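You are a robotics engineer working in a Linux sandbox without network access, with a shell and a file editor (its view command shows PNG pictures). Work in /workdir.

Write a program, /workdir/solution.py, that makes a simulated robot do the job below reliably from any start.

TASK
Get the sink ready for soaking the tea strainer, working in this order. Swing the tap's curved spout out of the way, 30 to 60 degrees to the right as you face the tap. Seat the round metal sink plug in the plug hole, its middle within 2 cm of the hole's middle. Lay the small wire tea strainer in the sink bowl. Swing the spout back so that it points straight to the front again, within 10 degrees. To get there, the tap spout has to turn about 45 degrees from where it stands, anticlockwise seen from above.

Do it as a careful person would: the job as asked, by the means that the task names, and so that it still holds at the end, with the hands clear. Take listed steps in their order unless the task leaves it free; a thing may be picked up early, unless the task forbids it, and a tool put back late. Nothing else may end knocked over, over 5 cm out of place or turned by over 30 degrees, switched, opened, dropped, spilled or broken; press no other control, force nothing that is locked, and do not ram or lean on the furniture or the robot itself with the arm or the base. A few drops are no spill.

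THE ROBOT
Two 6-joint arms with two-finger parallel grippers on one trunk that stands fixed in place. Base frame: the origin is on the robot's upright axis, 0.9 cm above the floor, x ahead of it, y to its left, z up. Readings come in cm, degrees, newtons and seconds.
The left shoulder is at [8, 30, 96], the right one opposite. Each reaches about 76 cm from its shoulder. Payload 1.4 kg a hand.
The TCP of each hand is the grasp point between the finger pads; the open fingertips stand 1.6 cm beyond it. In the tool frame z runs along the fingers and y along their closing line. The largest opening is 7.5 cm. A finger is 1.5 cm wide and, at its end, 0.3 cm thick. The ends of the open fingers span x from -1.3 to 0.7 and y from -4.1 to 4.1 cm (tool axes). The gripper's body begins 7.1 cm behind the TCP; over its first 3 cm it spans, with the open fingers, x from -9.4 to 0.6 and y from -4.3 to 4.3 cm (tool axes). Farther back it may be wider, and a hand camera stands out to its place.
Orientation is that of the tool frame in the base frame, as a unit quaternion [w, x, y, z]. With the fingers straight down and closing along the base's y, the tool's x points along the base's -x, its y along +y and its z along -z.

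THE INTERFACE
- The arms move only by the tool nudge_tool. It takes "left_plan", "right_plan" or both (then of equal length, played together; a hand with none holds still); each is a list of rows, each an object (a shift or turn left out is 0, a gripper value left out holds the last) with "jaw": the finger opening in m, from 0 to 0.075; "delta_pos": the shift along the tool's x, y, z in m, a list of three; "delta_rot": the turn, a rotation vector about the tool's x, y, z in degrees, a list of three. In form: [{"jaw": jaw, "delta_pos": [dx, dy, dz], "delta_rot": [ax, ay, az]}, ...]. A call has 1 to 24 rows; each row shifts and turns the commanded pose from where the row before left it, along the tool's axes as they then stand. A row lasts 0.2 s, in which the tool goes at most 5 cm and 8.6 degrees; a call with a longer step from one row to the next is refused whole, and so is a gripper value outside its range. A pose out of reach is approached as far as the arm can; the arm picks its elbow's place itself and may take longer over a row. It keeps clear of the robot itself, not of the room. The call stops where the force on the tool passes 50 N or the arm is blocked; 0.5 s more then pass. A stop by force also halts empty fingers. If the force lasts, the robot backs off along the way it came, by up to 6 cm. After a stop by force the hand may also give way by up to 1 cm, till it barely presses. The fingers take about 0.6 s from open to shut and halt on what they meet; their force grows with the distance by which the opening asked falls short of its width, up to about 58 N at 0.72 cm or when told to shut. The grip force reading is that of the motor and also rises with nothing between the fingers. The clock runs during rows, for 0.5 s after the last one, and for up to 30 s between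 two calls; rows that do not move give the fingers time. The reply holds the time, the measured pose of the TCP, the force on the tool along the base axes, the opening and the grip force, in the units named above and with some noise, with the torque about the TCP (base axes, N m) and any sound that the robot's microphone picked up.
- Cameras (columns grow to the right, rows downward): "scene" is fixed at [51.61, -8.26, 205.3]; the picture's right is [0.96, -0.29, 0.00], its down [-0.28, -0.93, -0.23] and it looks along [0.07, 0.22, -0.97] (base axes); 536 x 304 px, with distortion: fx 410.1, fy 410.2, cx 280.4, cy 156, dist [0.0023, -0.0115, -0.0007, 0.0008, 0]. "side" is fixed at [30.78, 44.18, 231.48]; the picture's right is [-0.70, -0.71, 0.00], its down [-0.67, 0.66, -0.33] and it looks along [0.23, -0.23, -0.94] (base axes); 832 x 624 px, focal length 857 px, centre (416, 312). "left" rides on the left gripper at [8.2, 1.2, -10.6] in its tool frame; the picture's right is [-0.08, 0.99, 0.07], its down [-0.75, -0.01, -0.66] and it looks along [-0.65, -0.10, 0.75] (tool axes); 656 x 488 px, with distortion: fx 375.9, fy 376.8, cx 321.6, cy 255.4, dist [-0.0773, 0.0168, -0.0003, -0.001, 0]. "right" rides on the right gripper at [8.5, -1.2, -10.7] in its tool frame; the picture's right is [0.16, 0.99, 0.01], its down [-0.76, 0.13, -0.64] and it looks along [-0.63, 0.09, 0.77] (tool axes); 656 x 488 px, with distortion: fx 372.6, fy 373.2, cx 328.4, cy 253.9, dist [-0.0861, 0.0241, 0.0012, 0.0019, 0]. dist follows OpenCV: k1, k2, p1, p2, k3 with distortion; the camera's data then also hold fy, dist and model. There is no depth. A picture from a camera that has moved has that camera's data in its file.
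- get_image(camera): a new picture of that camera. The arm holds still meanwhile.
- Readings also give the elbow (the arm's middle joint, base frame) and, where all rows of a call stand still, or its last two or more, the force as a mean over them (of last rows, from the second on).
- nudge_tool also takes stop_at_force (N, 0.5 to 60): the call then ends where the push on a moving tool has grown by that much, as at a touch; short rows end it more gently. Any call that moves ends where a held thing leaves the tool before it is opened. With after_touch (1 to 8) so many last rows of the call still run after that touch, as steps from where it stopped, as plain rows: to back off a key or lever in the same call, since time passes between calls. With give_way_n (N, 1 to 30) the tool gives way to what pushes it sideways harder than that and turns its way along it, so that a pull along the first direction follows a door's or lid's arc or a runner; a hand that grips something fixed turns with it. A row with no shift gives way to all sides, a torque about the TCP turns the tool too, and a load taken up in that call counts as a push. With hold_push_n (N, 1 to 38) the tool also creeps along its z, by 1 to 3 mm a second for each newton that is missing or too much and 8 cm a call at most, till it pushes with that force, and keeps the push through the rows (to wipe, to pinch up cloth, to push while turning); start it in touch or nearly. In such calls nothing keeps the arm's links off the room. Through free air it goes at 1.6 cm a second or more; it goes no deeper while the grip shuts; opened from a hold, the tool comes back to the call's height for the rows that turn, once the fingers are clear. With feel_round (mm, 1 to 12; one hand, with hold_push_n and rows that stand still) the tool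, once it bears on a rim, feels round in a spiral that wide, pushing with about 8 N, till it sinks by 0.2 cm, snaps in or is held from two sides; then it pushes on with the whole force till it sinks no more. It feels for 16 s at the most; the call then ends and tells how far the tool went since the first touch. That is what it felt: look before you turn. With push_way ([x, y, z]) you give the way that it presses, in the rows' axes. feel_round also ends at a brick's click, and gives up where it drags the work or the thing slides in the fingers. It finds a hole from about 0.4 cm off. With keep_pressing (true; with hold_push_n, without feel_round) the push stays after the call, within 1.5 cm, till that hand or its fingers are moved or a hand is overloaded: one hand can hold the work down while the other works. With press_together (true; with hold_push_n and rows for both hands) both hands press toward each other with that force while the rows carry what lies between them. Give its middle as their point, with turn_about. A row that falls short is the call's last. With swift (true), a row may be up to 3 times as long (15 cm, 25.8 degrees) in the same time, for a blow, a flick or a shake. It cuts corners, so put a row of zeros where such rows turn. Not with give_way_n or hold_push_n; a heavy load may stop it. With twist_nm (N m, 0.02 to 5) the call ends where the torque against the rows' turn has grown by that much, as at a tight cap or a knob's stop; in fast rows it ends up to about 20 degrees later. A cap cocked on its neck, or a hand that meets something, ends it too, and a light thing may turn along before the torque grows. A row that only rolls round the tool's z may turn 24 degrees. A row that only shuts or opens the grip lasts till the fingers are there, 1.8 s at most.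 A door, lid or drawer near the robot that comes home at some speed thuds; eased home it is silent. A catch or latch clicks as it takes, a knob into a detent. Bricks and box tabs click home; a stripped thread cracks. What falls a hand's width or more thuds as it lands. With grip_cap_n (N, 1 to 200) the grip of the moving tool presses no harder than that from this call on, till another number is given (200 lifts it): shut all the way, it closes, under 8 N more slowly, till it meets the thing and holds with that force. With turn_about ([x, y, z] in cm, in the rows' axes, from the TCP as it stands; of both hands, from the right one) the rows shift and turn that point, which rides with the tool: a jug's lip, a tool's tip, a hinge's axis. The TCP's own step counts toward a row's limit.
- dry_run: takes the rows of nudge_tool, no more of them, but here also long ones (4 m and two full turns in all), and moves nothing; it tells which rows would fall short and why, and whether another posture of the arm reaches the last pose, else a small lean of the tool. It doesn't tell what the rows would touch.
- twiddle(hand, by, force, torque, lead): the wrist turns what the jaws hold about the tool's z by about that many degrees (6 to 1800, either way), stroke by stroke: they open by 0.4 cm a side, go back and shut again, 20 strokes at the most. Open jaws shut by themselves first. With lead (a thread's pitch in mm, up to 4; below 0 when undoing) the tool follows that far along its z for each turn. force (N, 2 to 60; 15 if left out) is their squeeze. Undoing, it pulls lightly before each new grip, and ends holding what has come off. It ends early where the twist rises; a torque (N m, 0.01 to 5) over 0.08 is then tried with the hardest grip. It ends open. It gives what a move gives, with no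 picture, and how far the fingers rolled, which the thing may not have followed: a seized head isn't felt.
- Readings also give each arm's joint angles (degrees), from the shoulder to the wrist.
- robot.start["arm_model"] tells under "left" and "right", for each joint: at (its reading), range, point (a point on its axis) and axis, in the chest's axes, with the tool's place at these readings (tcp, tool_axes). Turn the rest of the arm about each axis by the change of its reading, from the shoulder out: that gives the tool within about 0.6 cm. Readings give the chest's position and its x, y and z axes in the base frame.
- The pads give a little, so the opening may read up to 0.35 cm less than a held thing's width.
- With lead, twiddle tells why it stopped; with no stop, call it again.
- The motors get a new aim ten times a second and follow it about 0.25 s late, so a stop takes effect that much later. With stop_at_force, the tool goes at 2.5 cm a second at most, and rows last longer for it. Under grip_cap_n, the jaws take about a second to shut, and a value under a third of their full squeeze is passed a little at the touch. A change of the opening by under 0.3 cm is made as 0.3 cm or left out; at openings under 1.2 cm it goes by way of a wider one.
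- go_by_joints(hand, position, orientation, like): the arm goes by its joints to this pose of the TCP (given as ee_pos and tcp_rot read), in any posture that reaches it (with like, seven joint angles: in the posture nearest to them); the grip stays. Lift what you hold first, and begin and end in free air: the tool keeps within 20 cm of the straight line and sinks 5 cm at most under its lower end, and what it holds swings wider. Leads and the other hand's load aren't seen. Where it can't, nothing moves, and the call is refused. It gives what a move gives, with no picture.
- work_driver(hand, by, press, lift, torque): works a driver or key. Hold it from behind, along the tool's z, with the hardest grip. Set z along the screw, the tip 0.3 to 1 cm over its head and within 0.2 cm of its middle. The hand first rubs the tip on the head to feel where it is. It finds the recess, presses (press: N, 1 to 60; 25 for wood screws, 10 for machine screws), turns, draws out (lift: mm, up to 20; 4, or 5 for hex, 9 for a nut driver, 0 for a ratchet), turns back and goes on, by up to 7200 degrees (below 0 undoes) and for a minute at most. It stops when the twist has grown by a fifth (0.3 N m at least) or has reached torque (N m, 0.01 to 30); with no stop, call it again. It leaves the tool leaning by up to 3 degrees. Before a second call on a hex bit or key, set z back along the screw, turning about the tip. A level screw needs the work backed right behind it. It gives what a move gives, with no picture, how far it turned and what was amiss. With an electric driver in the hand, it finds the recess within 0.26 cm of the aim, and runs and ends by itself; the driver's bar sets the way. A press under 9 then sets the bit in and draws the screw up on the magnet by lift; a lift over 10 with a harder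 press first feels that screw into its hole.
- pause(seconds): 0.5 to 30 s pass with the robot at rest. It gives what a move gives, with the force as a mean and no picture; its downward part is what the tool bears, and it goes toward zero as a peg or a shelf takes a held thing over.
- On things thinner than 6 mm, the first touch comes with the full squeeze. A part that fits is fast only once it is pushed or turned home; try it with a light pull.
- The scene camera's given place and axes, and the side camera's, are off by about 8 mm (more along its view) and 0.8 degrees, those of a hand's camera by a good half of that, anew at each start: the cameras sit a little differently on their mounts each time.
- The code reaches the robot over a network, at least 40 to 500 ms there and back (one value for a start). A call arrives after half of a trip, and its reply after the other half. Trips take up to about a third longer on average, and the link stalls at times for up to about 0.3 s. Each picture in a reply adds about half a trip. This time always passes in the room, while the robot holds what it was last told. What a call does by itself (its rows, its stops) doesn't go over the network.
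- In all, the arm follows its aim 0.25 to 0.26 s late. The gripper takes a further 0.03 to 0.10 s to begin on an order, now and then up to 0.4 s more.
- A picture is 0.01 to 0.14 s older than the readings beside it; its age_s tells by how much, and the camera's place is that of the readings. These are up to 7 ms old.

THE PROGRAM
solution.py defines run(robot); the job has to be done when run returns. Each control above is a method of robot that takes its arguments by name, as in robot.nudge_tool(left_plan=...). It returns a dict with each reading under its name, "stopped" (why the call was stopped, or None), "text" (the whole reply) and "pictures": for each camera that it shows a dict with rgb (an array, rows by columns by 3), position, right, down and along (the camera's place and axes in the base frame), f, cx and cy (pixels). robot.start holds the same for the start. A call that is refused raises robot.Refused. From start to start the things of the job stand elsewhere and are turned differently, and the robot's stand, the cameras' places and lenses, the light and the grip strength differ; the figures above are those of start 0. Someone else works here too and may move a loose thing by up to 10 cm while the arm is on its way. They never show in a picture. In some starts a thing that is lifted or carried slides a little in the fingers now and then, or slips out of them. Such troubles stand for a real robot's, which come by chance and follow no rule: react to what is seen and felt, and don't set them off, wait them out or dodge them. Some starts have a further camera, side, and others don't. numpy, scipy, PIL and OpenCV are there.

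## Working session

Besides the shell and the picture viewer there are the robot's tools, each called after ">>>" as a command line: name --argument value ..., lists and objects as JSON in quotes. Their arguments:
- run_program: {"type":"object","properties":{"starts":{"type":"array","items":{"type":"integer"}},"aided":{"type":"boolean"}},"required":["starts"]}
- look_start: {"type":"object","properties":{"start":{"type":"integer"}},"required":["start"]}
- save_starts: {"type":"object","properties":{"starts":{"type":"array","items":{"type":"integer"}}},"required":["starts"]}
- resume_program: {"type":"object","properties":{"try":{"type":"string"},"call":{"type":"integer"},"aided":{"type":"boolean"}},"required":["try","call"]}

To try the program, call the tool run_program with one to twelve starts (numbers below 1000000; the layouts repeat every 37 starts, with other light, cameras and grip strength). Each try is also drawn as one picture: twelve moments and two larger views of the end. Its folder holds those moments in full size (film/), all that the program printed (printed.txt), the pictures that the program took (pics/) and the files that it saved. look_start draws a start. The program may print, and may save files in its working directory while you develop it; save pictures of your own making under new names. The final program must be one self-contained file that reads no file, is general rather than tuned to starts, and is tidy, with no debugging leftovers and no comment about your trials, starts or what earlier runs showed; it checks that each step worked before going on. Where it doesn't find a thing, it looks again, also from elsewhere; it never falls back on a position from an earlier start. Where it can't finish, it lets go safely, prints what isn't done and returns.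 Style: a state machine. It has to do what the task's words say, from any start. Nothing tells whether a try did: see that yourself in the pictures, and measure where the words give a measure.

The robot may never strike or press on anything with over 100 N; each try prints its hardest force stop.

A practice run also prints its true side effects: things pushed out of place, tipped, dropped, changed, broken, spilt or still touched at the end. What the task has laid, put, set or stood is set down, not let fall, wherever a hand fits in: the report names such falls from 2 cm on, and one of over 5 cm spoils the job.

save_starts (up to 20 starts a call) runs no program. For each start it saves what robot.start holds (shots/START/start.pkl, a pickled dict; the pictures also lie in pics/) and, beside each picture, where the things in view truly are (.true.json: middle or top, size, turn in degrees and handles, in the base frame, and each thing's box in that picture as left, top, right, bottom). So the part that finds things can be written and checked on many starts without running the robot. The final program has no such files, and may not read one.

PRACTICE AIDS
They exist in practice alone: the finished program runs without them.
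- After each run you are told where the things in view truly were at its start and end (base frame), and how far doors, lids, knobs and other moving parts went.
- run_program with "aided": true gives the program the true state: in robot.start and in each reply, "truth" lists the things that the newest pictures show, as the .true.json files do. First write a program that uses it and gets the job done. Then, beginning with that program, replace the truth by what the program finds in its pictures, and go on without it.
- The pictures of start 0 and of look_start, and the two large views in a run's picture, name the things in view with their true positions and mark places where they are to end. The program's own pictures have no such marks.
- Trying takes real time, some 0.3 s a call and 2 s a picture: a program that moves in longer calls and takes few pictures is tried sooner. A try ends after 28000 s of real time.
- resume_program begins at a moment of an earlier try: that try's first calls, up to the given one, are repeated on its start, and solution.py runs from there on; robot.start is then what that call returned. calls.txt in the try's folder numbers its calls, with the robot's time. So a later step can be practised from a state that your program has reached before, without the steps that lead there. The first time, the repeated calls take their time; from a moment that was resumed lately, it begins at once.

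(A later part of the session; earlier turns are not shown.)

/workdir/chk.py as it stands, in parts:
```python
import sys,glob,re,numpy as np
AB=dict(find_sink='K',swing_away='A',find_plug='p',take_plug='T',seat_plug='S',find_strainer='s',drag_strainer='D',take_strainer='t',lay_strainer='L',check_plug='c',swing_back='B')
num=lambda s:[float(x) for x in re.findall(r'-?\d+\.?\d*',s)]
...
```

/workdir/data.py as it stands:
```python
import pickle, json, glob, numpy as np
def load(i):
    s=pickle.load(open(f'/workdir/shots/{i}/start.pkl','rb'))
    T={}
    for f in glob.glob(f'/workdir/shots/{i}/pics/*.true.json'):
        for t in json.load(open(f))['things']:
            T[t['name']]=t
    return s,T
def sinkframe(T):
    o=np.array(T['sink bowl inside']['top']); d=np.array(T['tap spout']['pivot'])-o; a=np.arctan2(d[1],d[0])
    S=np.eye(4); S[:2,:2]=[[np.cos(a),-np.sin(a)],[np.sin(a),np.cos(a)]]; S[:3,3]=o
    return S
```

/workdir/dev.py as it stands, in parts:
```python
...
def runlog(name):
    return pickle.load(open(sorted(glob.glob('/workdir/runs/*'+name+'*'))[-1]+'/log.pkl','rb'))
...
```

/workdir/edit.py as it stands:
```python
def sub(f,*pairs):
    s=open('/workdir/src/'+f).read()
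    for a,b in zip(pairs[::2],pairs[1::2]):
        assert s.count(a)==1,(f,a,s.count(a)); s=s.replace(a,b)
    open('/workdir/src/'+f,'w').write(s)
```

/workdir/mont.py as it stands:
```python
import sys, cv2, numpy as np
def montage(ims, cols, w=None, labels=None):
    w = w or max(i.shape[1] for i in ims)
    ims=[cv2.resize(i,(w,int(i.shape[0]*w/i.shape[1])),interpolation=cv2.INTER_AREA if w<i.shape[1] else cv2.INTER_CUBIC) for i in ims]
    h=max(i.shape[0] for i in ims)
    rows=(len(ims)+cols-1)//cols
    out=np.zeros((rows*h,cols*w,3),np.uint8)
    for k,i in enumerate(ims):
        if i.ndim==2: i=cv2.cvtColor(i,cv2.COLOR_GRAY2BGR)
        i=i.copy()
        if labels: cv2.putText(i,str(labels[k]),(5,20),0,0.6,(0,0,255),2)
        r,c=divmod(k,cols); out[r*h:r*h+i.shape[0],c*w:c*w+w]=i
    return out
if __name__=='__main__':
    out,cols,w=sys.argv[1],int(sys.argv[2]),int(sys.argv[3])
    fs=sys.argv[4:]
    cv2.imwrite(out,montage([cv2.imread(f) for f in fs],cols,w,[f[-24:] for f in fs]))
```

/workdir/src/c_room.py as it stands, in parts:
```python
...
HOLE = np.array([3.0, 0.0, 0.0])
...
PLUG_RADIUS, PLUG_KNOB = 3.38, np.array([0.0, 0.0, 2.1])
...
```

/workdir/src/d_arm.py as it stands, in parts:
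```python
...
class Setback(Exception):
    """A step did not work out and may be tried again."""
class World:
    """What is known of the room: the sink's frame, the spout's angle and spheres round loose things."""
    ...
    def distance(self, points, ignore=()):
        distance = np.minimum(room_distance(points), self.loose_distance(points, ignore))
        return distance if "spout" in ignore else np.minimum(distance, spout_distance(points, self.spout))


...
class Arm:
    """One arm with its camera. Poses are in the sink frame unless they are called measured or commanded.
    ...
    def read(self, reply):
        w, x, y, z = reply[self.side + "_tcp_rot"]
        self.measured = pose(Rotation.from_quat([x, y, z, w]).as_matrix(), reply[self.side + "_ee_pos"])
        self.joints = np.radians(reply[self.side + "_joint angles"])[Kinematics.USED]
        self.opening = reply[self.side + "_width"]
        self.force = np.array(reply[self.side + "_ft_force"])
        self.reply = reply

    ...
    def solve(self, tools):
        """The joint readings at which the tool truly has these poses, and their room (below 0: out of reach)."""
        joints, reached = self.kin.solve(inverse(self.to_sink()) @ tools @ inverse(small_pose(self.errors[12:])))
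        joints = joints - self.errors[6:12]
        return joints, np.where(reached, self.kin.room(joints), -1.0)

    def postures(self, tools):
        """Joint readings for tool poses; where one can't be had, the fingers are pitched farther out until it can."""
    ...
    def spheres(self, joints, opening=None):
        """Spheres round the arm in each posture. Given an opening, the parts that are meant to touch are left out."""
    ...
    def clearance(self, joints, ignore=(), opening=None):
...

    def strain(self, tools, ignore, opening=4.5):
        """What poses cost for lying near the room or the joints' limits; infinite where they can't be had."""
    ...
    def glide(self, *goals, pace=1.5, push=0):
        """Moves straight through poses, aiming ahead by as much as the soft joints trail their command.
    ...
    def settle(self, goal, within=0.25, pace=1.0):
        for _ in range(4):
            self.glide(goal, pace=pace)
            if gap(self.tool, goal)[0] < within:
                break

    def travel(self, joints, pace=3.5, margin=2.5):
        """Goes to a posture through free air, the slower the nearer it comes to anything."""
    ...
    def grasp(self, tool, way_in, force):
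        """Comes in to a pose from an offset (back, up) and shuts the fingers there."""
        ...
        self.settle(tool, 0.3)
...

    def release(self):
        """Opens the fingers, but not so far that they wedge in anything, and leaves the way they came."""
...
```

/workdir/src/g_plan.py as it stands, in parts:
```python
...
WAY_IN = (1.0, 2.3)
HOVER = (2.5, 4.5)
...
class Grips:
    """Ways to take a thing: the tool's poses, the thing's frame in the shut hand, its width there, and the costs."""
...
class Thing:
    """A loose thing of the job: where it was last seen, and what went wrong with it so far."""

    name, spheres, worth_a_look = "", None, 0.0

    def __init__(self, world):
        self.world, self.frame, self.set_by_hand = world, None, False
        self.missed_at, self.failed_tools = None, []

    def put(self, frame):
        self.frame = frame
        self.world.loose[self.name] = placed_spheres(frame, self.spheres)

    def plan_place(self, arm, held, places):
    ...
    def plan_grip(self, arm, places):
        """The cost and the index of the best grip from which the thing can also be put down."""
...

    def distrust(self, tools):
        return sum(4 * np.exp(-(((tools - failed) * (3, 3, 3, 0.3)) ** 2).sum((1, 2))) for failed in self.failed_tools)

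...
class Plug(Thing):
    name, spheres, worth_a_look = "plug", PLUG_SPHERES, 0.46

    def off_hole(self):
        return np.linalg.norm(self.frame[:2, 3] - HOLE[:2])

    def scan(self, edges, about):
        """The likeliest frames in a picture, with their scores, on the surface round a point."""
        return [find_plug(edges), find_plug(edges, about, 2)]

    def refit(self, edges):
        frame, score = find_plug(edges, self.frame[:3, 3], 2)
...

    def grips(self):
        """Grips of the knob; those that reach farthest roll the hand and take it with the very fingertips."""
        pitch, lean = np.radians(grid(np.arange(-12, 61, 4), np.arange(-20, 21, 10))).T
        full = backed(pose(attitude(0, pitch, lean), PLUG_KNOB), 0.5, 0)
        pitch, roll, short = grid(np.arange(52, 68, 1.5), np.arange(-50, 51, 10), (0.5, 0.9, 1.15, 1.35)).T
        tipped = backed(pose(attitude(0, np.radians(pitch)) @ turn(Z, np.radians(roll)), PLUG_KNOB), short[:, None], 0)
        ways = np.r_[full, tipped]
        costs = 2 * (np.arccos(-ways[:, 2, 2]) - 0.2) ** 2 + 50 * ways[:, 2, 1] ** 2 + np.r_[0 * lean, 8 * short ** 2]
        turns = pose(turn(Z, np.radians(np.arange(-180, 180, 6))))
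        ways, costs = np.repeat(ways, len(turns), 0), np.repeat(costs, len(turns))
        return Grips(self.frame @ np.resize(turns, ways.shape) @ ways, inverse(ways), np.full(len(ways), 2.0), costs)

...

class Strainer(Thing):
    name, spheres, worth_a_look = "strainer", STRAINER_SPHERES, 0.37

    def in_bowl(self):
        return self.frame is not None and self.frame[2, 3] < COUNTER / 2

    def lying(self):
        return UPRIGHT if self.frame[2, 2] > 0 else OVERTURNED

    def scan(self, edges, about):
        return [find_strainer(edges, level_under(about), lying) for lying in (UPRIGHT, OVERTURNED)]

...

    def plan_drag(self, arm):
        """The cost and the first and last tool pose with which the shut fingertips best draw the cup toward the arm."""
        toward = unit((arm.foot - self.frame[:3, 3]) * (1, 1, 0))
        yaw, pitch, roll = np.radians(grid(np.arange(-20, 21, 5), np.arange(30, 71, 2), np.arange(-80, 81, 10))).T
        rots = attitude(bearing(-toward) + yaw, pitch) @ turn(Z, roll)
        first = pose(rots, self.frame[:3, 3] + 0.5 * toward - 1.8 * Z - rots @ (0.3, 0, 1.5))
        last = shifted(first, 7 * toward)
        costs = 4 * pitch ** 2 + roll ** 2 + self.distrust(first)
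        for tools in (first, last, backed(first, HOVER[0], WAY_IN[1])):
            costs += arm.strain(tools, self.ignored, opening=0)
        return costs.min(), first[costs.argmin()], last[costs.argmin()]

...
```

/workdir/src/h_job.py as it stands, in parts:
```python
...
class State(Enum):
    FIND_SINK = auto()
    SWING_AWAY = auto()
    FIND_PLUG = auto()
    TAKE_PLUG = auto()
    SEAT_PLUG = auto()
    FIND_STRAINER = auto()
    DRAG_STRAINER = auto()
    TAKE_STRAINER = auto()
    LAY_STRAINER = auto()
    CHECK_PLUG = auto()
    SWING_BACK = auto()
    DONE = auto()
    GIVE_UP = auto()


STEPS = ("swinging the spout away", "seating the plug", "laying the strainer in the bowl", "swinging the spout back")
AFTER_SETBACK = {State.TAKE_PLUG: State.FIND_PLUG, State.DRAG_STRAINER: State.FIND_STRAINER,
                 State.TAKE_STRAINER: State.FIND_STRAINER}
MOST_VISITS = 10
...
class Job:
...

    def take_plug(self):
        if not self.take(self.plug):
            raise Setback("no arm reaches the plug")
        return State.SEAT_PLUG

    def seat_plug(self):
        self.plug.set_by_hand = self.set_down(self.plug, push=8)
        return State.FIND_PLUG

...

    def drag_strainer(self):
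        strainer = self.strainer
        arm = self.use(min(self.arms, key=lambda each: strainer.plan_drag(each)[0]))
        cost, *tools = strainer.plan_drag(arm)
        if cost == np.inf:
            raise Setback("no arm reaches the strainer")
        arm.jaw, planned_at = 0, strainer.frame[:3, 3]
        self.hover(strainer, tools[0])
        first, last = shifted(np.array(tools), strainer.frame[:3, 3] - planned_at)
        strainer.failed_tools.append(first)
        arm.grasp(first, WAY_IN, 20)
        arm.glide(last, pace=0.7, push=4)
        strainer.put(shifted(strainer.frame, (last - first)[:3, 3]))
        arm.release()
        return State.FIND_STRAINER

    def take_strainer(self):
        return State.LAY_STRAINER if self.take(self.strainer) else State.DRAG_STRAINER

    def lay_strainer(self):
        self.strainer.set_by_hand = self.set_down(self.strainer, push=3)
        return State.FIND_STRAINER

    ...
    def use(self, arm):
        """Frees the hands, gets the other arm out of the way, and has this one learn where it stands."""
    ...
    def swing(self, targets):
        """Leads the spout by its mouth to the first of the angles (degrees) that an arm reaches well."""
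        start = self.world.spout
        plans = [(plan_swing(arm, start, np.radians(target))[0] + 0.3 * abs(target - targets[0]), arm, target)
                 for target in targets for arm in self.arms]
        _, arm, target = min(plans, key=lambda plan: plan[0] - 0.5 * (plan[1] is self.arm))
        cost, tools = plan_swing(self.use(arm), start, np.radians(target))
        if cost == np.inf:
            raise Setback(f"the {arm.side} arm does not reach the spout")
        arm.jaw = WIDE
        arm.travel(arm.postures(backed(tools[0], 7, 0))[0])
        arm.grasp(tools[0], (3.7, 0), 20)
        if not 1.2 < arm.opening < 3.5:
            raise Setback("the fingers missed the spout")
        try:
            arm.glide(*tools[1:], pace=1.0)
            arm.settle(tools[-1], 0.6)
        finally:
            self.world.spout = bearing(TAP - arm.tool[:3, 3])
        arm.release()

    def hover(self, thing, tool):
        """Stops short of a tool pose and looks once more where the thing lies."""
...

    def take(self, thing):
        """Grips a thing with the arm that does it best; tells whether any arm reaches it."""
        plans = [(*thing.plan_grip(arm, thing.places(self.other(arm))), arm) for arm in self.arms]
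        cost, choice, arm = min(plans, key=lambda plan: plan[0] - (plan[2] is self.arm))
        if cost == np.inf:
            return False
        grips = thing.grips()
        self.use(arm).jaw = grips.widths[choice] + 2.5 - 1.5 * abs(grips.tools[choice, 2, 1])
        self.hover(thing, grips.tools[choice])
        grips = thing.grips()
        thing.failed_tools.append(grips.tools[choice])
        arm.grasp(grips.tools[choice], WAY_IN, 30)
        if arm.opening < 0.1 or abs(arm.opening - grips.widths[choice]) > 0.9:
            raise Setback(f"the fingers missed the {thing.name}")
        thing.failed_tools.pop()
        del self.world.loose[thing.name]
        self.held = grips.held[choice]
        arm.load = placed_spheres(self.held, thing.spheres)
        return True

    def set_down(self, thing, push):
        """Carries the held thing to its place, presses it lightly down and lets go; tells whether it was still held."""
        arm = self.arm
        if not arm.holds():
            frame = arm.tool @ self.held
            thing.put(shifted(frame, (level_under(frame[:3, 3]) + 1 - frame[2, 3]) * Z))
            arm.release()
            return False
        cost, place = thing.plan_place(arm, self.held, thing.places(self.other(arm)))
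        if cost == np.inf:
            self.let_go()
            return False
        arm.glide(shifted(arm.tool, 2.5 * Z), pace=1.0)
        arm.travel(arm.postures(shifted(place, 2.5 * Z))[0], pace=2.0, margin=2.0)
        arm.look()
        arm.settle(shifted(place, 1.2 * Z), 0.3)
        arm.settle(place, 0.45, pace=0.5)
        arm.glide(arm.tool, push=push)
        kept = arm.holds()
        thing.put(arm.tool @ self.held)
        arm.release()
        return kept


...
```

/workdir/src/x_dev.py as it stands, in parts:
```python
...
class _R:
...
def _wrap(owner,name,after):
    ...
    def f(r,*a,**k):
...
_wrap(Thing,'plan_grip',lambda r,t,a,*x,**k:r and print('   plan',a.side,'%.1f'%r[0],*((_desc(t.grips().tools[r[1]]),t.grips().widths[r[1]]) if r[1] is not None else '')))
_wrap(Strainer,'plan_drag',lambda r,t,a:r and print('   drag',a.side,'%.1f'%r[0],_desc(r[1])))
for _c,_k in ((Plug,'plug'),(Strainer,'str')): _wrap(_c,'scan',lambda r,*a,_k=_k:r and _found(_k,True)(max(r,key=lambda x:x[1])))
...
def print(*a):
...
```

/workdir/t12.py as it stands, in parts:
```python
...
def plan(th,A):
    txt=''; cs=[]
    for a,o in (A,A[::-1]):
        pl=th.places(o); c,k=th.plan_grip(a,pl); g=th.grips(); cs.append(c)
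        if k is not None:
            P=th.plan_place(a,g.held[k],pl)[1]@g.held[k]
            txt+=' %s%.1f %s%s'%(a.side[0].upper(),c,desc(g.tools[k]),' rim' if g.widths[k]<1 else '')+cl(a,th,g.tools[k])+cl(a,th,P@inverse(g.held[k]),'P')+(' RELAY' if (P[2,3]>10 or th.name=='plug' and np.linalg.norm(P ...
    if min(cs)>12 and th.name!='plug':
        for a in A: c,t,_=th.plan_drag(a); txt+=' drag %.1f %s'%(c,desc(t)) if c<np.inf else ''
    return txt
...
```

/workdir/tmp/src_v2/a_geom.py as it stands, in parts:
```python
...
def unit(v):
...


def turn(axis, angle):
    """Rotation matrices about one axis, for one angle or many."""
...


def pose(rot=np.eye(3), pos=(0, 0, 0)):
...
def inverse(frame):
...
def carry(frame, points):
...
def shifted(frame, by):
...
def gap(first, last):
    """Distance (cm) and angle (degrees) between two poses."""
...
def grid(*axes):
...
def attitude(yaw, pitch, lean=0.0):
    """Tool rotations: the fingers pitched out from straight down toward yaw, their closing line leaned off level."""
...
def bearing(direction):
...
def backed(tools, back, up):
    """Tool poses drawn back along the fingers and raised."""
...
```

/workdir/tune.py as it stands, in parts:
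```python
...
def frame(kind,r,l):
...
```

```bash
cd /workdir; python chk.py 025; sed -n '/STATE take_plug/,$p' runs/025_start2001/trace.txt | grep -v "plan left\|STATE\|travel" | cut -c1-140 | head -72
```

```text
2001 K!K!KAApT!pT!pT!pTS!SpT!pT!pT!pT!pT!pT! sink 0.05(12) 0.03(16) 0.05(23) 0.02(32) 0.05(46) 0.02(35) 0.19(86) 0.96(2) look>=0.59 cl -0.1 T settle F 18 T settle w 2.24 0.93 0.83 0.0 1.95
     plug 62 71 57 72 73 68 65 69 72 68 77 84 66 73 67; str ; fit ; spout 39 64; T:set_jaw:the right forearm leant on something, up to 8 N p:release:the right forearm leant on something, up to 5 N T:settle:the right forearm leant on something, up to 11 N T:settle:the right forearm leant on something, up to 18 N
2035 K!K!KAApTSpstLstL!LstLscBB sink 0.03(15) 0.03(83) 0.03(26) 0.03(61) 0.04(6) 0.02(38) 0.92(3) 0.61(2) look>=0.38 cl -0.2 A release F 14 A glide w 2.21 1.94 1.73 1.73 4.02 0.0 1.73 2.24
     plug 81 83 74 65 63; str 61 72 69 62 58; fit 58 61 53; spout 24 22(4.1) 52 43; L:set_jaw:heard: thud
2040 K!K!KAApTSpstL!LstLscBB sink 0.03(14) 0.03(56) 0.03(51) 0.03(74) 0.03(16) 0.02(49) 0.82(6) 0.38(130) look>=0.49 cl 0.5 L release F 13 s travel w 2.24 1.95 1.72 4.03 0.0 1.72 2.21
     plug 66 84 62 70 85; str 47 85 68 68; fit 70 58; spout 37 50 56 46; L:set_jaw:heard: thud
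   plan right 52.1 [ 1.4 16.9  2.7] y95 p51 l-43 2.0
   look 5 0.74 [ 0.4 14.6  9. ] y94 p52 l-43
   FOUND plug 0.57 [ 1.8 18.1  0. ] truth (array([ 1.8, 18.1, -0.1]), 0)
     settle r t77 [ 0.8 16.1  5.3] y95 p51 l-43 lag [-0.   0.  -0.8] F [-5.  0.  2.] w 3.46 0.2 cl1.6 
     settle r t79 [ 1.7 17.   3.5] y94 p52 l-44 lag [-0.4  0.3 -1.5] F [ 2. -1.  1.] w 3.46 0.0 cl0.5 
     settle r t80 [ 1.6 17.1  3.4] y94 p52 l-44 lag [-0.8  0.5 -2.2] F [-4.  0.  3.] w 3.46 0.3 cl0.5 
     settle r t81 [ 1.6 17.2  3.4] y94 p52 l-44 lag [-1.1  0.5 -2.8] F [3. 0. 1.] w 3.46 0.1 cl0.2 
     settle r t82 [ 1.6 17.2  3.5] y94 p52 l-44 lag [-1.1  0.6 -2.8] F [ 1. -0.  2.] w 3.46 0.1 cl-0.1 
     set_jaw r t84 [ 2.1 17.7  4.6] y93 p54 l-47 lag [-1.8  0.7 -3.9] F [-5. -0.  4.] w 0.93 30.8 cl0.4  the right forearm leant on somethin
Setback in take_plug: the fingers missed the plug
     release r t86 [ 1.6 17.2  3.3] y94 p52 l-44 lag [-1.1  0.5 -2.7] F [-0. -1.  2.] w 3.42 0.0 cl0.3 
     release r t88 [ 0.4 15.9  8.2] y94 p52 l-44 lag [ 0.2 -0.3  1. ] F [ 6.  0. -1.] w 3.42 0.1 cl2.7  the right forearm leant on something
   look 6 0.59 [ 0.6 12.6 17.8] y103 p35 l-43
   FOUND plug 0.72 [ 1.9 18.   0. ] truth (array([ 1.8, 17.9, -0.1]), 0)
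   plan right 61.4 [ 1.5 16.8  2.7] y98 p55 l-44 2.0
   look 7 0.72 [ 0.6 14.9  9.5] y98 p55 l-45
   FOUND plug 0.73 [ 2.  17.5  0. ] truth (array([ 1.8, 17.9, -0.1]), 0)
     settle r t96 [ 1.1 15.3  4.9] y98 p55 l-44 lag [ 0.1 -0.3 -0.6] F [-9.  2.  3.] w 3.42 0.0 cl2.3 
     settle r t97 [ 1.3 15.5  5.5] y98 p54 l-44 lag [-0.  -0.3 -0.7] F [-17.   2.   5.] w 3.42 0.1 cl2.6 
     settle r t99 [ 1.7 16.1  3.1] y98 p55 l-45 lag [-0.1  0.1 -1.2] F [-9. -0.  4.] w 3.42 0.2 cl0.7 
     settle r t100 [ 1.8 16.3  3.1] y98 p55 l-45 lag [-0.6  0.4 -2.3] F [-8. -0.  4.] w 3.42 0.1 cl0.6 
     settle r t102 [ 1.9 16.5  3.2] y98 p56 l-45 lag [-1.   0.5 -2.6] F [ 1. -2.  0.] w 3.42 0.0 cl0.6 
     settle r t103 [ 1.7 16.5  3.2] y98 p55 l-45 lag [-0.8  0.4 -1.4] F [ 8. -1. -1.] w 3.42 0.0 cl0.7 
     set_jaw r t105 [ 2.5 16.6  4.6] y97 p56 l-48 lag [-1.4  1.  -2.7] F [-3. -0.  2.] w 0.83 36.1 cl1.2 
Setback in take_plug: the fingers missed the plug
     release r t106 [ 1.9 16.4  3.4] y98 p54 l-45 lag [-0.8  0.6 -1.6] F [ 2. -1. -1.] w 3.42 0.0 cl0.9 
     release r t108 [ 0.9 15.   8.2] y98 p55 l-45 lag [ 0.2 -0.3  1. ] F [-3.  1. -0.] w 3.42 0.1 cl3.2 
   look 8 0.77 [ 1.4 10.4 13.5] y86 p43 l-39
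   FOUND plug 0.68 [ 0.7 17.8  0. ] truth (array([ 0.7, 18.3, -0.1]), 0)
   plan right 45.6 [ 0.3 17.2  2.5] y82 p54 l-34 2.0
   look 9 0.71 [-0.9 15.   9. ] y82 p54 l-35
   FOUND plug 0.65 [ 0.8 18.3  0. ] truth (array([ 0.7, 18.3, -0.1]), 0)
     settle r t116 [ 0.  16.9  5.5] y82 p55 l-35 lag [-0.1  0.2 -0.9] F [-6.  1.  2.] w 3.71 0.0 cl1.2 
     settle r t118 [ 1.1 17.9  4.8] y79 p59 l-37 lag [-1.4  0.5 -4.6] F [-6. -1.  7.] w 3.71 0.1 cl0.4  the right forearm leant on something
     settle r t119 [ 1.2 17.9  5. ] y79 p59 l-37 lag [-0.6  0.9 -1.8] F [ 8. -1.  0.] w 3.68 0.0 cl0.5  the right forearm leant on something
     settle r t121 [ 1.  18.   5.1] y79 p60 l-37 lag [-0.5  1.1 -1.9] F [ 9. -2.  0.] w 3.71 0.1 cl0.3  the right forearm leant on something
     settle r t123 [ 1.  18.1  5.1] y79 p60 l-37 lag [-0.9  1.2 -3.1] F [ 8. -2.  2.] w 3.71 0.1 cl0.3  the right forearm leant on something
     set_jaw r t125 [ 1.  17.9  5. ] y79 p60 l-37 lag [-0.8  1.3 -3. ] F [-3. -2.  3.] w 0.0 0.0 cl0.3  the right forearm leant on something
Setback in take_plug: the fingers missed the plug
     release r t127 [ 1.  17.9  4.9] y79 p59 l-37 lag [-0.8  1.4 -3. ] F [-7. -1.  5.] w 3.71 0.0 cl0.4  the right forearm leant on somethin
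     release r t129 [-0.5 16.6  9.9] y79 p59 l-37 lag [0.3 0.  0.7] F [14. -1. -4.] w 3.71 0.2 cl2.7  the right forearm leant on something, 
   look 10 0.65 [ 0.1 11.7 16.1] y117 p25 l-53
   FOUND plug 0.69 [ 1.3 17.8  0. ] truth (array([ 1. , 18.2, -0.1]), 0)
   plan right 59.6 [ 1.  16.9  2.6] y100 p53 l-44 2.0
   look 11 0.74 [-0.2 15.   8.9] y100 p53 l-44
   FOUND plug 0.72 [ 1.1 17.7  0. ] truth (array([ 1. , 18.2, -0.1]), 0)
     settle r t138 [ 0.6 15.8  5.3] y99 p53 l-44 lag [ 0.  -0.  -0.7] F [-1.  1.  0.] w 3.62 0.1 cl2.2 
     settle r t139 [ 1.  16.8  3.3] y99 p54 l-44 lag [-0.3  0.2 -1.5] F [-8.  1.  3.] w 3.62 0.1 cl0.8 
     settle r t140 [ 1.  16.9  3.3] y99 p54 l-44 lag [-0.8  0.4 -2.5] F [-8. -0.  5.] w 3.58 0.1 cl0.7 
     settle r t142 [ 1.  17.   3.3] y99 p54 l-45 lag [-0.9  0.4 -2.7] F [-3. -0.  2.] w 3.58 0.0 cl0.6 
     settle r t143 [ 0.9 17.   3.2] y99 p54 l-45 lag [-0.9  0.3 -2.7] F [-3.  0.  2.] w 3.58 0.0 cl0.5 
     set_jaw r t145 [ 0.8 16.8  2.9] y100 p53 l-44 lag [-0.7  0.3 -2.4] F [-2.  0.  3.] w 1.95 26.2 cl0.6 
     glide r t147 [ 0.3 16.3  3.9] y101 p51 l-42 lag [0. 0. 0.] F [-0. -0.  0.] w 0.0 42.3 cl2.1 stopped in row 4 (right hand): the held thi
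Setback in seat_plug: the right arm was stopped: stopped in row 4 (right hand): the held thing left the tool; the commanded pose is now the 
     release r t148 [ 0.2 16.3  4. ] y101 p51 l-42 lag [ 0. -0. -0.] F [ 1. -0. -0.] w 3.49 0.2 cl2.1 
     release r t150 [-0.4 14.8  8.7] y101 p51 l-42 lag [ 0.1 -0.2  1. ] F [ 1.  1. -3.] w 3.49 0.0 cl4.3 
   look 12 0.82 [ 3.2 13.1 19.9] y130 p3 l-61
   FOUND plug 0.68 [ 1.4 18.3  0. ] truth (array([ 1.3, 18.5, -0.1]), 0)
   plan right inf
Setback in take_plug: no arm reaches the plug
   look 13 0.65 [-1.6 13.5 16. ] y94 p24 l-52
   FOUND plug 0.77 [ 1.5 18.8  0. ] truth (array([ 1.3, 18.5, -0.1]), 0)
   plan right inf
Setback in take_plug: no arm reaches the plug
   look 14 0.80 [-4.2 15.8 19. ] y113 p17 l-51
   FOUND plug 0.84 [ 1.3 18.7  0. ] truth (array([ 1.3, 18.5, -0.1]), 0)
   plan right inf
Setback in take_plug: no arm reaches the plug
   look 15 0.92 [-1.4 14.5 24.2] y126 p-2 l-64
   FOUND plug 0.66 [ 1.4 18.4  0. ] truth (array([ 1.3, 18.5, -0.1]), 0)
   plan right inf
Setback in take_plug: no arm reaches the plug
```

```bash
cd /workdir && export OMP_NUM_THREADS=1 OPENBLAS_NUM_THREADS=1 && cat > t28.py <<'E'
from dev import *
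import dev; dev.fit_camera=lambda p,c,o:c
class F: pass
s,T=load(3); w=World(); w.sink=S=sinkframe(T); f=F(); f.start=s; a=Arm(f,'right',w); w.spout=.8
P=carry(inverse(S),T['plug']['centre'])*[1,1,0]; b=bearing(P-a.foot)
for short in (1.35,0.9,0.4):
  print('short',short)
  for roll in range(-180,180,20):
    yaw,pitch=np.radians(grid(np.arange(-30,31,2),np.arange(40,85,0.5))).T
    t=backed(pose(attitude(b+yaw,pitch)@turn(Z,np.radians(roll)),P+2.1*Z),short,0)
    q,room=a.solve(t); ok=room>0.04
    if not ok.any(): continue
    pts,r=a.spheres(q[ok],3.0); D=a.world.distance(pts,('right',))-r; c=D.min(1); k=c.argmax()
    if c[k]>-0.6: print('  roll',roll,'cl %.2f'%c[k],'sphere',D[k].argmin(),'yaw %.0f pitch %.1f'%(np.degrees(yaw[ok][k]),np.degrees(pitch[ok][k])),'minpitch %.1f'%np.degrees(pitch[ok].min()),np.degrees(q[ok][k]).round(),'fore %.2f'%D[k,4:22].min(),'cam %.2f'%D[k,40:44].min(),'body %.2f'%D[k,26:40].min())
ims=[]
for n in (5,11):
    l=runlog('025_start2001')[n]; ims.append(l['pic']['rgb'][:,:,::-1])
cv2.imwrite('tmp/m.png',montage(ims,2))
E
python t28.py; ls runs/025_start2001/film
```

```text
short 1.35
  roll -100 cl 1.20 sphere 15 yaw 22 pitch 51.0 minpitch 49.5 [  -4.   90.   25.   17.   72. -115.] fore 1.20 cam 8.57 body 2.29
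  roll -80 cl 1.47 sphere 15 yaw 28 pitch 56.5 minpitch 53.0 [ -6.  90.  26.  11.  65. -98.] fore 1.47 cam 7.41 body 2.66
  roll -60 cl 1.45 sphere 15 yaw 26 pitch 59.5 minpitch 56.5 [ -6.  90.  26.   8.  65. -76.] fore 1.45 cam 4.01 body 2.67
  roll -40 cl 1.22 sphere 15 yaw 18 pitch 60.5 minpitch 59.5 [ -5.  91.  23.   7.  73. -50.] fore 1.22 cam 1.36 body 3.27
  roll 40 cl 0.30 sphere 40 yaw -14 pitch 59.5 minpitch 59.5 [ -2.  92.  20.   9. 103.  48.] fore 0.73 cam 0.30 body 3.41
  roll 60 cl 1.38 sphere 3 yaw -2 pitch 59.0 minpitch 56.5 [-6. 90. 25.  5. 89. 59.] fore 1.41 cam 1.50 body 2.74
  roll 80 cl 1.45 sphere 3 yaw -4 pitch 55.5 minpitch 53.0 [-6. 90. 26.  9. 91. 80.] fore 1.46 cam 1.70 body 2.81
  roll 100 cl 1.43 sphere 16 yaw -4 pitch 52.5 minpitch 49.5 [ -6.  90.  28.  10.  91. 100.] fore 1.43 cam 1.89 body 2.04
  roll 120 cl 0.38 sphere 29 yaw 4 pitch 51.5 minpitch 51.0 [ -8.  92.  24.  13.  83. 115.] fore 1.12 cam 2.68 body 0.38
short 0.9
  roll -100 cl 0.56 sphere 15 yaw 22 pitch 52.5 minpitch 51.0 [  -4.   91.   24.   15.   72. -115.] fore 0.56 cam 8.54 body 1.77
  roll -80 cl 0.85 sphere 15 yaw 26 pitch 57.0 minpitch 54.5 [ -5.  91.  24.  11.  67. -96.] fore 0.85 cam 7.06 body 2.34
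  roll -60 cl 0.79 sphere 16 yaw 26 pitch 61.0 minpitch 58.0 [ -6.  92.  25.   6.  65. -75.] fore 0.79 cam 3.44 body 2.23
  roll -40 cl 0.57 sphere 15 yaw 18 pitch 62.5 minpitch 61.0 [ -5.  91.  24.   3.  73. -49.] fore 0.57 cam 0.63 body 2.78
  roll 40 cl -0.33 sphere 40 yaw -12 pitch 61.0 minpitch 61.0 [ -3.  93.  19.   7. 101.  46.] fore 0.17 cam -0.33 body 2.99
  roll 60 cl 0.81 sphere 15 yaw -6 pitch 59.5 minpitch 58.0 [-5. 92. 24.  5. 93. 62.] fore 0.81 cam 1.50 body 2.44
  roll 80 cl 0.84 sphere 15 yaw -8 pitch 56.0 minpitch 54.5 [-5. 91. 24.  8. 95. 83.] fore 0.84 cam 1.83 body 2.48
  roll 100 cl 0.80 sphere 16 yaw -6 pitch 53.0 minpitch 51.0 [ -6.  92.  24.  11.  93. 102.] fore 0.80 cam 1.21 body 1.69
  roll 120 cl -0.27 sphere 29 yaw 4 pitch 53.5 minpitch 53.0 [ -8.  93.  24.  10.  83. 115.] fore 0.45 cam 2.70 body -0.27
short 0.4
  roll -100 cl 0.02 sphere 16 yaw 24 pitch 55.0 minpitch 53.0 [  -5.   93.   23.   12.   69. -116.] fore 0.02 cam 8.15 body 1.09
  roll -80 cl 0.10 sphere 16 yaw 24 pitch 58.5 minpitch 56.5 [ -5.  92.  24.   8.  68. -94.] fore 0.10 cam 6.50 body 1.86
  roll -60 cl 0.09 sphere 16 yaw 22 pitch 61.5 minpitch 60.0 [ -5.  93.  23.   5.  69. -72.] fore 0.09 cam 3.08 body 1.92
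  roll -40 cl -0.10 sphere 40 yaw 18 pitch 64.5 minpitch 63.5 [ -5.  93.  23.   1.  72. -49.] fore -0.00 cam -0.10 body 2.30
  roll 60 cl 0.02 sphere 16 yaw -8 pitch 61.5 minpitch 60.0 [-5. 92. 25.  2. 95. 63.] fore 0.02 cam 1.27 body 1.92
  roll 80 cl 0.09 sphere 16 yaw -10 pitch 57.5 minpitch 56.5 [-5. 93. 23.  7. 97. 84.] fore 0.09 cam 1.56 body 2.00
  roll 100 cl 0.08 sphere 16 yaw -10 pitch 54.0 minpitch 53.0 [ -5.  93.  23.  10.  97. 105.] fore 0.08 cam 0.09 body 1.24
00_0s.png
01_4s.png
02_24s.png
03_39s.png
04_53s.png
05_77s.png
06_88s.png
07_105s.png
08_119s.png
09_135s.png
10_160s.png
11_177s.png
```

```bash
cd /workdir && export OMP_NUM_THREADS=1 OPENBLAS_NUM_THREADS=1 && mkdir -p tmp/src_v3 && cp src/*.py tmp/src_v3/ && python - <<'E'
from edit import sub
s=open('src/g_plan.py').read()
a=s.index('    def grips(self):\n        """Grips of the knob'); b=s.index('class Strainer(Thing)')
s=s[:a]+'''    def drag_holds(self, toward):
        """Pinches of the knob with the very fingertips, the hand rolled to keep its camera off the floor."""
        options = grid(np.arange(-30, 31, 3), np.arange(50, 69), np.arange(-60, 61, 5), (0.7, 0.95, 1.15, 1.35))
        (yaw, pitch, roll), short = np.radians(options[:, :3].T), options[:, 3:]
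        tools = backed(pose(attitude(bearing(-toward) + yaw, pitch) @ turn(Z, roll), PLUG_KNOB), short, 0)
        return shifted(tools, self.frame[:3, 3]), 30 * tools[:, 2, 1] ** 2 + 8 * short[:, 0] ** 2

    def grips(self):
        yaw, pitch, lean = np.radians(grid(np.arange(-180, 180, 6), np.arange(-12, 61, 4), np.arange(-30, 31, 10))).T
        tools = backed(pose(attitude(yaw, pitch, lean), self.frame[:3, 3] + PLUG_KNOB), 0.5, 0)
        held = inverse(tools) @ pose(turn(Z, yaw), self.frame[:3, 3])
        costs = 2 * (np.arccos(-tools[:, 2, 2]) - 0.2) ** 2 + 50 * tools[:, 2, 1] ** 2
        return Grips(tools, held, np.full(len(tools), 2.0), costs)

    def places(self, other):
        """Frames in which the plug may be set on the hole, and their costs."""
        yaw, tilt = np.radians(grid(np.arange(-180, 180, 6), (-4, 0, 4))).T
        return pose(turn(Z, yaw) @ turn(Y, tilt), HOLE + np.outer(np.abs(tilt), 2 * Z)), 1000 * tilt ** 2


'''+s[b:]
a=s.index('    def plan_drag(self, arm):'); b=s.index('    def grips(self):\n        parts')
s=s[:a]+'''    def drag_holds(self, toward):
        """Poses with the shut fingertips down in the cup."""
        yaw, pitch, roll = np.radians(grid(np.arange(-20, 21, 5), np.arange(30, 71, 2), np.arange(-80, 81, 10))).T
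        rots = attitude(bearing(-toward) + yaw, pitch) @ turn(Z, roll)
        return pose(rots, self.frame[:3, 3] + 0.5 * toward - 1.8 * Z - rots @ (0.3, 0, 1.5)), 4 * pitch ** 2 + roll ** 2

'''+s[b:]
open('src/g_plan.py','w').write(s)
sub('g_plan.py','''    def distrust(self, tools):''','''    def plan_drag(self, arm):
        """The cost, the tool pose and the shift with which the fingertips best draw the thing toward the arm."""
        toward = unit((arm.foot - self.frame[:3, 3]) * (1, 1, 0))
        (tools, costs), shift = self.drag_holds(toward), 7 * toward
        costs += self.distrust(tools)
        for passed in (tools, shifted(tools, shift), backed(tools, HOVER[0], WAY_IN[1])):
            costs += arm.strain(passed, self.ignored, self.drag_jaw)
        return costs.min(), tools[costs.argmin()], shift

    def distrust(self, tools):''','''    name, spheres, worth_a_look = "", None, 0.0
''','''    name, spheres, worth_a_look = "", None, 0.0
    drag_jaw, drag_push, seat_push = 0.0, 0.0, 0.0
''','''PLUG_SPHERES, 0.46
''','''PLUG_SPHERES, 0.46
    drag_jaw, drag_push, seat_push = 3.4, 0.0, 8.0
''','''STRAINER_SPHERES, 0.37
''','''STRAINER_SPHERES, 0.37
    drag_jaw, drag_push, seat_push = 0.0, 4.0, 3.0
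''')
s=open('src/h_job.py').read()
a=s.index('    def drag_strainer(self):'); b=s.index('    def take_strainer(self):')
s=s[:a]+'''    def drag_strainer(self):
        self.drag(self.strainer)
        return State.FIND_STRAINER

'''+s[b:]
open('src/h_job.py','w').write(s)
sub('h_job.py','''    def take_plug(self):
        if not self.take(self.plug):
            raise Setback("no arm reaches the plug")
        return State.SEAT_PLUG
''','''    def drag_plug(self):
        self.drag(self.plug)
        return State.FIND_PLUG

    def take_plug(self):
        return State.SEAT_PLUG if self.take(self.plug) else State.DRAG_PLUG
''','''    TAKE_PLUG = auto()
''','''    DRAG_PLUG = auto()
    TAKE_PLUG = auto()
''','''{State.TAKE_PLUG: State.FIND_PLUG, State.DRAG_STRAINER: State.FIND_STRAINER,
                 State.TAKE_STRAINER''','''{State.DRAG_PLUG: State.FIND_PLUG, State.TAKE_PLUG: State.FIND_PLUG,
                 State.DRAG_STRAINER: State.FIND_STRAINER, State.TAKE_STRAINER''','''    def take(self, thing):''','''    def drag(self, thing):
        """Draws a thing that lies too far off for a proper grip nearer with the fingertips."""
        arm = self.use(min(self.arms, key=lambda each: thing.plan_drag(each)[0]))
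        arm.jaw = thing.drag_jaw
        cost, tool, shift = thing.plan_drag(arm)
        if cost < np.inf:
            self.hover(thing, tool)
            cost, tool, shift = thing.plan_drag(arm)
        if cost == np.inf:
            raise Setback(f"no arm reaches the {thing.name}")
        thing.failed_tools.append(tool)
        arm.travel(arm.postures(backed(tool, *HOVER))[0])
        arm.grasp(tool, WAY_IN, 15)
        arm.glide(shifted(arm.tool, shift), pace=0.7, push=thing.drag_push)
        thing.put(shifted(thing.frame, shift))
        arm.release()

    def take(self, thing):''','self.set_down(self.plug, push=8)','self.set_down(self.plug)','self.set_down(self.strainer, push=3)','self.set_down(self.strainer)',
'def set_down(self, thing, push):','def set_down(self, thing):','arm.glide(arm.tool, push=push)','arm.glide(arm.tool, push=thing.seat_push)')
sub('x_dev.py',"_wrap(Strainer,'plan_drag'","_wrap(Thing,'plan_drag'")
E
sed -i "s/drag_strainer='D'/drag_strainer='d',drag_plug='D'/" chk.py; sed -i "s/if min(cs)>12 and th.name!='plug':/if min(cs)>12:/" t12.py
./build.sh x_dev && echo built && python t12.py 1 2 3 15 17 26 34 35; sed -n '/STATE swing_away/,/STATE find_plug/p' runs/025_start2035/trace.txt | cut -c1-130
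```

```text
built
 1 sw 0.9 | L3.1 p16 l10 | R4.2 p45 l0
 2 sw 1.0 | L3.7 p48 l0 | R12.1 p45 l0 RELAY drag 15.1 p68 l66 drag 3.1 p48 l-15
 3 sw 0.0 | | R0.7 p25 l0
15 sw 1.2 | L2.6 p41 l8 | R9.6 p35 l0 RELAY
17 sw 0.5 | L4.1 p49 l7 | R5.1 p45 l0
26 sw 0.7 | L1.8 p44 l0 | L4.8 p55 l0 R4.0 p40 l0
34 sw 1.0 | L3.1 p44 l0 | L11.7 p55 l0 rim G[40:0.7] R1.9 p35 l0
35 sw 0.0 | L7.0 p47 l14 G[47:1.3] | L3.4 p45 l0 rim R14.6 p50 l0 rim RELAY
STATE swing_away
     travel l t24 [-25.6   3.2  35.8] y4 p37 l-14 lag [ 0.2 -0.1  0.2] F [-3.  1. -2.] w 7.51 0.0 cl12.8 
   look 0 0.94 [-24.6   3.1  37.2] y6 p35 l-12
     travel l t27 [-22.    3.2  43.3] y-5 p53 l-20 lag [-0.   0.2  0.1] F [ 2. -1.  3.] w 7.51 0.1 cl11.6 
   look 1 0.90 [-21.9   3.2  43.3] y-5 p53 l-19
   FOUND spout 0.24 -1.0 truth 0.0
     travel l t31 [-0.9  3.4 39.6] y-31 p100 l0 lag [ 0.   0.1 -0.6] F [-0. -0.  2.] w 7.51 0.1 cl8.2 
     settle l t33 [ 2.   1.8 39.4] y-31 p100 l0 lag [ 0.2 -0.  -0.2] F [-6.  0. -1.] w 7.51 0.1 cl5.1 
     settle l t35 [ 5.1  0.  39.9] y-31 p99 l-0 lag [ 0.3 -0.1 -0.4] F [-6.  0. -1.] w 7.51 0.1 cl2.0 
     settle l t36 [ 5.2 -0.  40.2] y-31 p100 l0 lag [ 0.2 -0.1 -0.1] F [-5.  1. -1.] w 7.51 0.0 cl2.1 
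     set_jaw l t41 [ 5.1 -0.5 40.3] y-32 p100 l-0 lag [ 0.3  0.3 -0.2] F [-2. -0.  1.] w 2.21 17.2 cl1.7 
     glide l t45 [ 10.3 -13.9  40.3] y14 p100 l-1 lag [ 0.4  0.6 -0.7] F [-13.   6.   1.] w 2.19 16.9 cl9.7 
     settle l t47 [ 10.6 -14.   40.3] y15 p100 l-1 lag [ 0.5  1.4 -0.8] F [-7.  1. -0.] w 2.21 17.3 cl9.8 
     settle l t48 [ 10.6 -14.   40.4] y14 p101 l-1 lag [0.3 2.2 0.1] F [ 6. -6.  2.] w 2.21 17.9 cl9.7 
     settle l t49 [ 10.6 -13.8  40.4] y14 p101 l-1 lag [ 0.4  2.8 -0.1] F [-4. -2. -0.] w 2.21 17.8 cl9.6 
     settle l t50 [ 10.6 -13.8  40.3] y14 p100 l-1 lag [ 0.6  3.2 -0.7] F [-6. -2. -0.] w 2.21 18.0 cl9.6 
     release l t52 [ 11.5 -10.8  39.8] y17 p99 l3 lag [-0.1  0.2 -0.2] F [-4.  2. -1.] w 7.51 0.0 cl-0.2 
     release l t54 [  4.8 -12.5  38.5] y17 p99 l4 lag [-0.4 -0.   0.7] F [ 6. -2.  1.] w 7.51 0.0 cl6.5 
STATE swing_away
     travel l t58 [ -6.4 -10.9  46.2] y57 p45 l-62 lag [-0.4  0.   0.5] F [ 6. -5.  5.] w 7.51 0.1 cl11.3 
   look 2 0.78 [-6.4 -9.8 46.1] y57 p46 l-62
   FOUND spout 0.22 40.5 truth 44.6
STATE find_plug<string>:1129: RuntimeWarning: invalid value encountered in arccos
<string>:1129: RuntimeWarning: invalid value encountered in arccos
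```

```bash
cd /workdir && export OMP_NUM_THREADS=1 OPENBLAS_NUM_THREADS=1 && python - <<'E'
from edit import sub
sub('g_plan.py','2 * (np.arccos(-tools[:, 2, 2]) - 0.2) ** 2 + 50','2 * (np.arccos(np.cos(pitch) * np.cos(lean)) - 0.2) ** 2 + 50',
'''best draw the thing toward the arm."""
        toward = unit((arm.foot - self.frame[:3, 3]) * (1, 1, 0))
        (tools, costs), shift = self.drag_holds(toward), 7 * toward
''','''best draw the thing within reach."""
        tools, costs, shift = self.drags(unit((arm.foot - self.frame[:3, 3]) * (1, 1, 0)))
''','''    def drag_holds(self, toward):
        """Pinches of the knob with the very fingertips, the hand rolled to keep its camera off the floor."""
''','''    def drags(self, toward):
        """Fingertip pinches of the knob, rolled to keep the camera off the floor; their costs; the shift."""
''','''        return shifted(tools, self.frame[:3, 3]), 30 * tools[:, 2, 1] ** 2 + 8 * short[:, 0] ** 2
''','''        costs = 30 * tools[:, 2, 1] ** 2 + 8 * short[:, 0] ** 2
        return shifted(tools, self.frame[:3, 3]), costs, 0.5 * (HOLE - self.frame[:3, 3])
''','''    def drag_holds(self, toward):
        """Poses with the shut fingertips down in the cup."""
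''','''    def drags(self, toward):
        """Poses with the shut fingertips down in the cup; their costs; the shift."""
''','''        return pose(rots, self.frame[:3, 3] + 0.5 * toward - 1.8 * Z - rots @ (0.3, 0, 1.5)), 4 * pitch ** 2 + roll ** 2
''','''        tools = pose(rots, self.frame[:3, 3] + 0.5 * toward - 1.8 * Z - rots @ (0.3, 0, 1.5))
        return tools, 4 * pitch ** 2 + roll ** 2, 7 * toward
''')
sub('h_job.py','arm.settle(tools[-1], 0.6)','arm.settle(tools[-1], 0.9)')
sub('d_arm.py','if gap(self.tool, goal)[0] < within:','if gap(self.tool, goal)[0] < within or "leant on" in self.reply["text"]:')
E
./build.sh x_dev && echo built && cat > t29.py <<'E'
from dev import *
import dev; dev.fit_camera=lambda p,c,o:c
class F: pass
s,T=load(3); w=World(); w.sink=S=sinkframe(T); f=F(); f.start=s; a=Arm(f,'right',w); w.spout=.8
for P in ((1.8,18.1),(2.3,18.5),(3,18.5),(0,17.6),(-2,17),(2,14),(2.4,9),(13,8),(13,0),(-13,18)):
    p=Plug(w); p.put(pose(pos=(*P,0))); t0=time.time(); c,t,sh=p.plan_drag(a); t1=time.time()-t0
    print(P,'drag %.1f'%c,'lean %.0f short %.2f'%(np.degrees(np.arcsin(t[2,1])),np.linalg.norm(t[:3,3]-(*P,2.1))),'cl',a.clearance(a.solve(np.array([t,shifted(t,sh)]))[0],p.ignored,3.4),'%.1fs'%t1,'grip %.1f'%p.plan_grip(a,p.places(None))[0])
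E
python t29.py
```

```text
built
(1.8, 18.1) drag 28.4 lean -43 short 0.95 cl [0.75 1.69] 1.4s grip inf
(2.3, 18.5) drag 37.5 lean -43 short 1.35 cl [0.59 1.87] 1.3s grip inf
(3, 18.5) drag inf lean -42 short 0.70 cl [-2.36  0.38] 1.0s grip inf
(0, 17.6) drag 15.7 lean -33 short 0.70 cl [1.67 1.67] 1.7s grip inf
(-2, 17) drag 10.0 lean -19 short 0.70 cl [1.92 1.92] 2.0s grip 12.7
(2, 14) drag 11.4 lean -24 short 0.70 cl [1.77 1.77] 1.9s grip 13.4
(2.4, 9) drag 6.7 lean -8 short 0.70 cl [1.65 1.65] 2.2s grip 2.8
(13, 8) drag inf lean -42 short 0.70 cl [0.61 0.5 ] 0.9s grip inf
(13, 0) drag 12.9 lean -28 short 0.70 cl [1.94 1.94] 1.7s grip inf
(-13, 18) drag inf lean -42 short 0.70 cl [-8.37 -3.63] 2.2s grip 19.6
```

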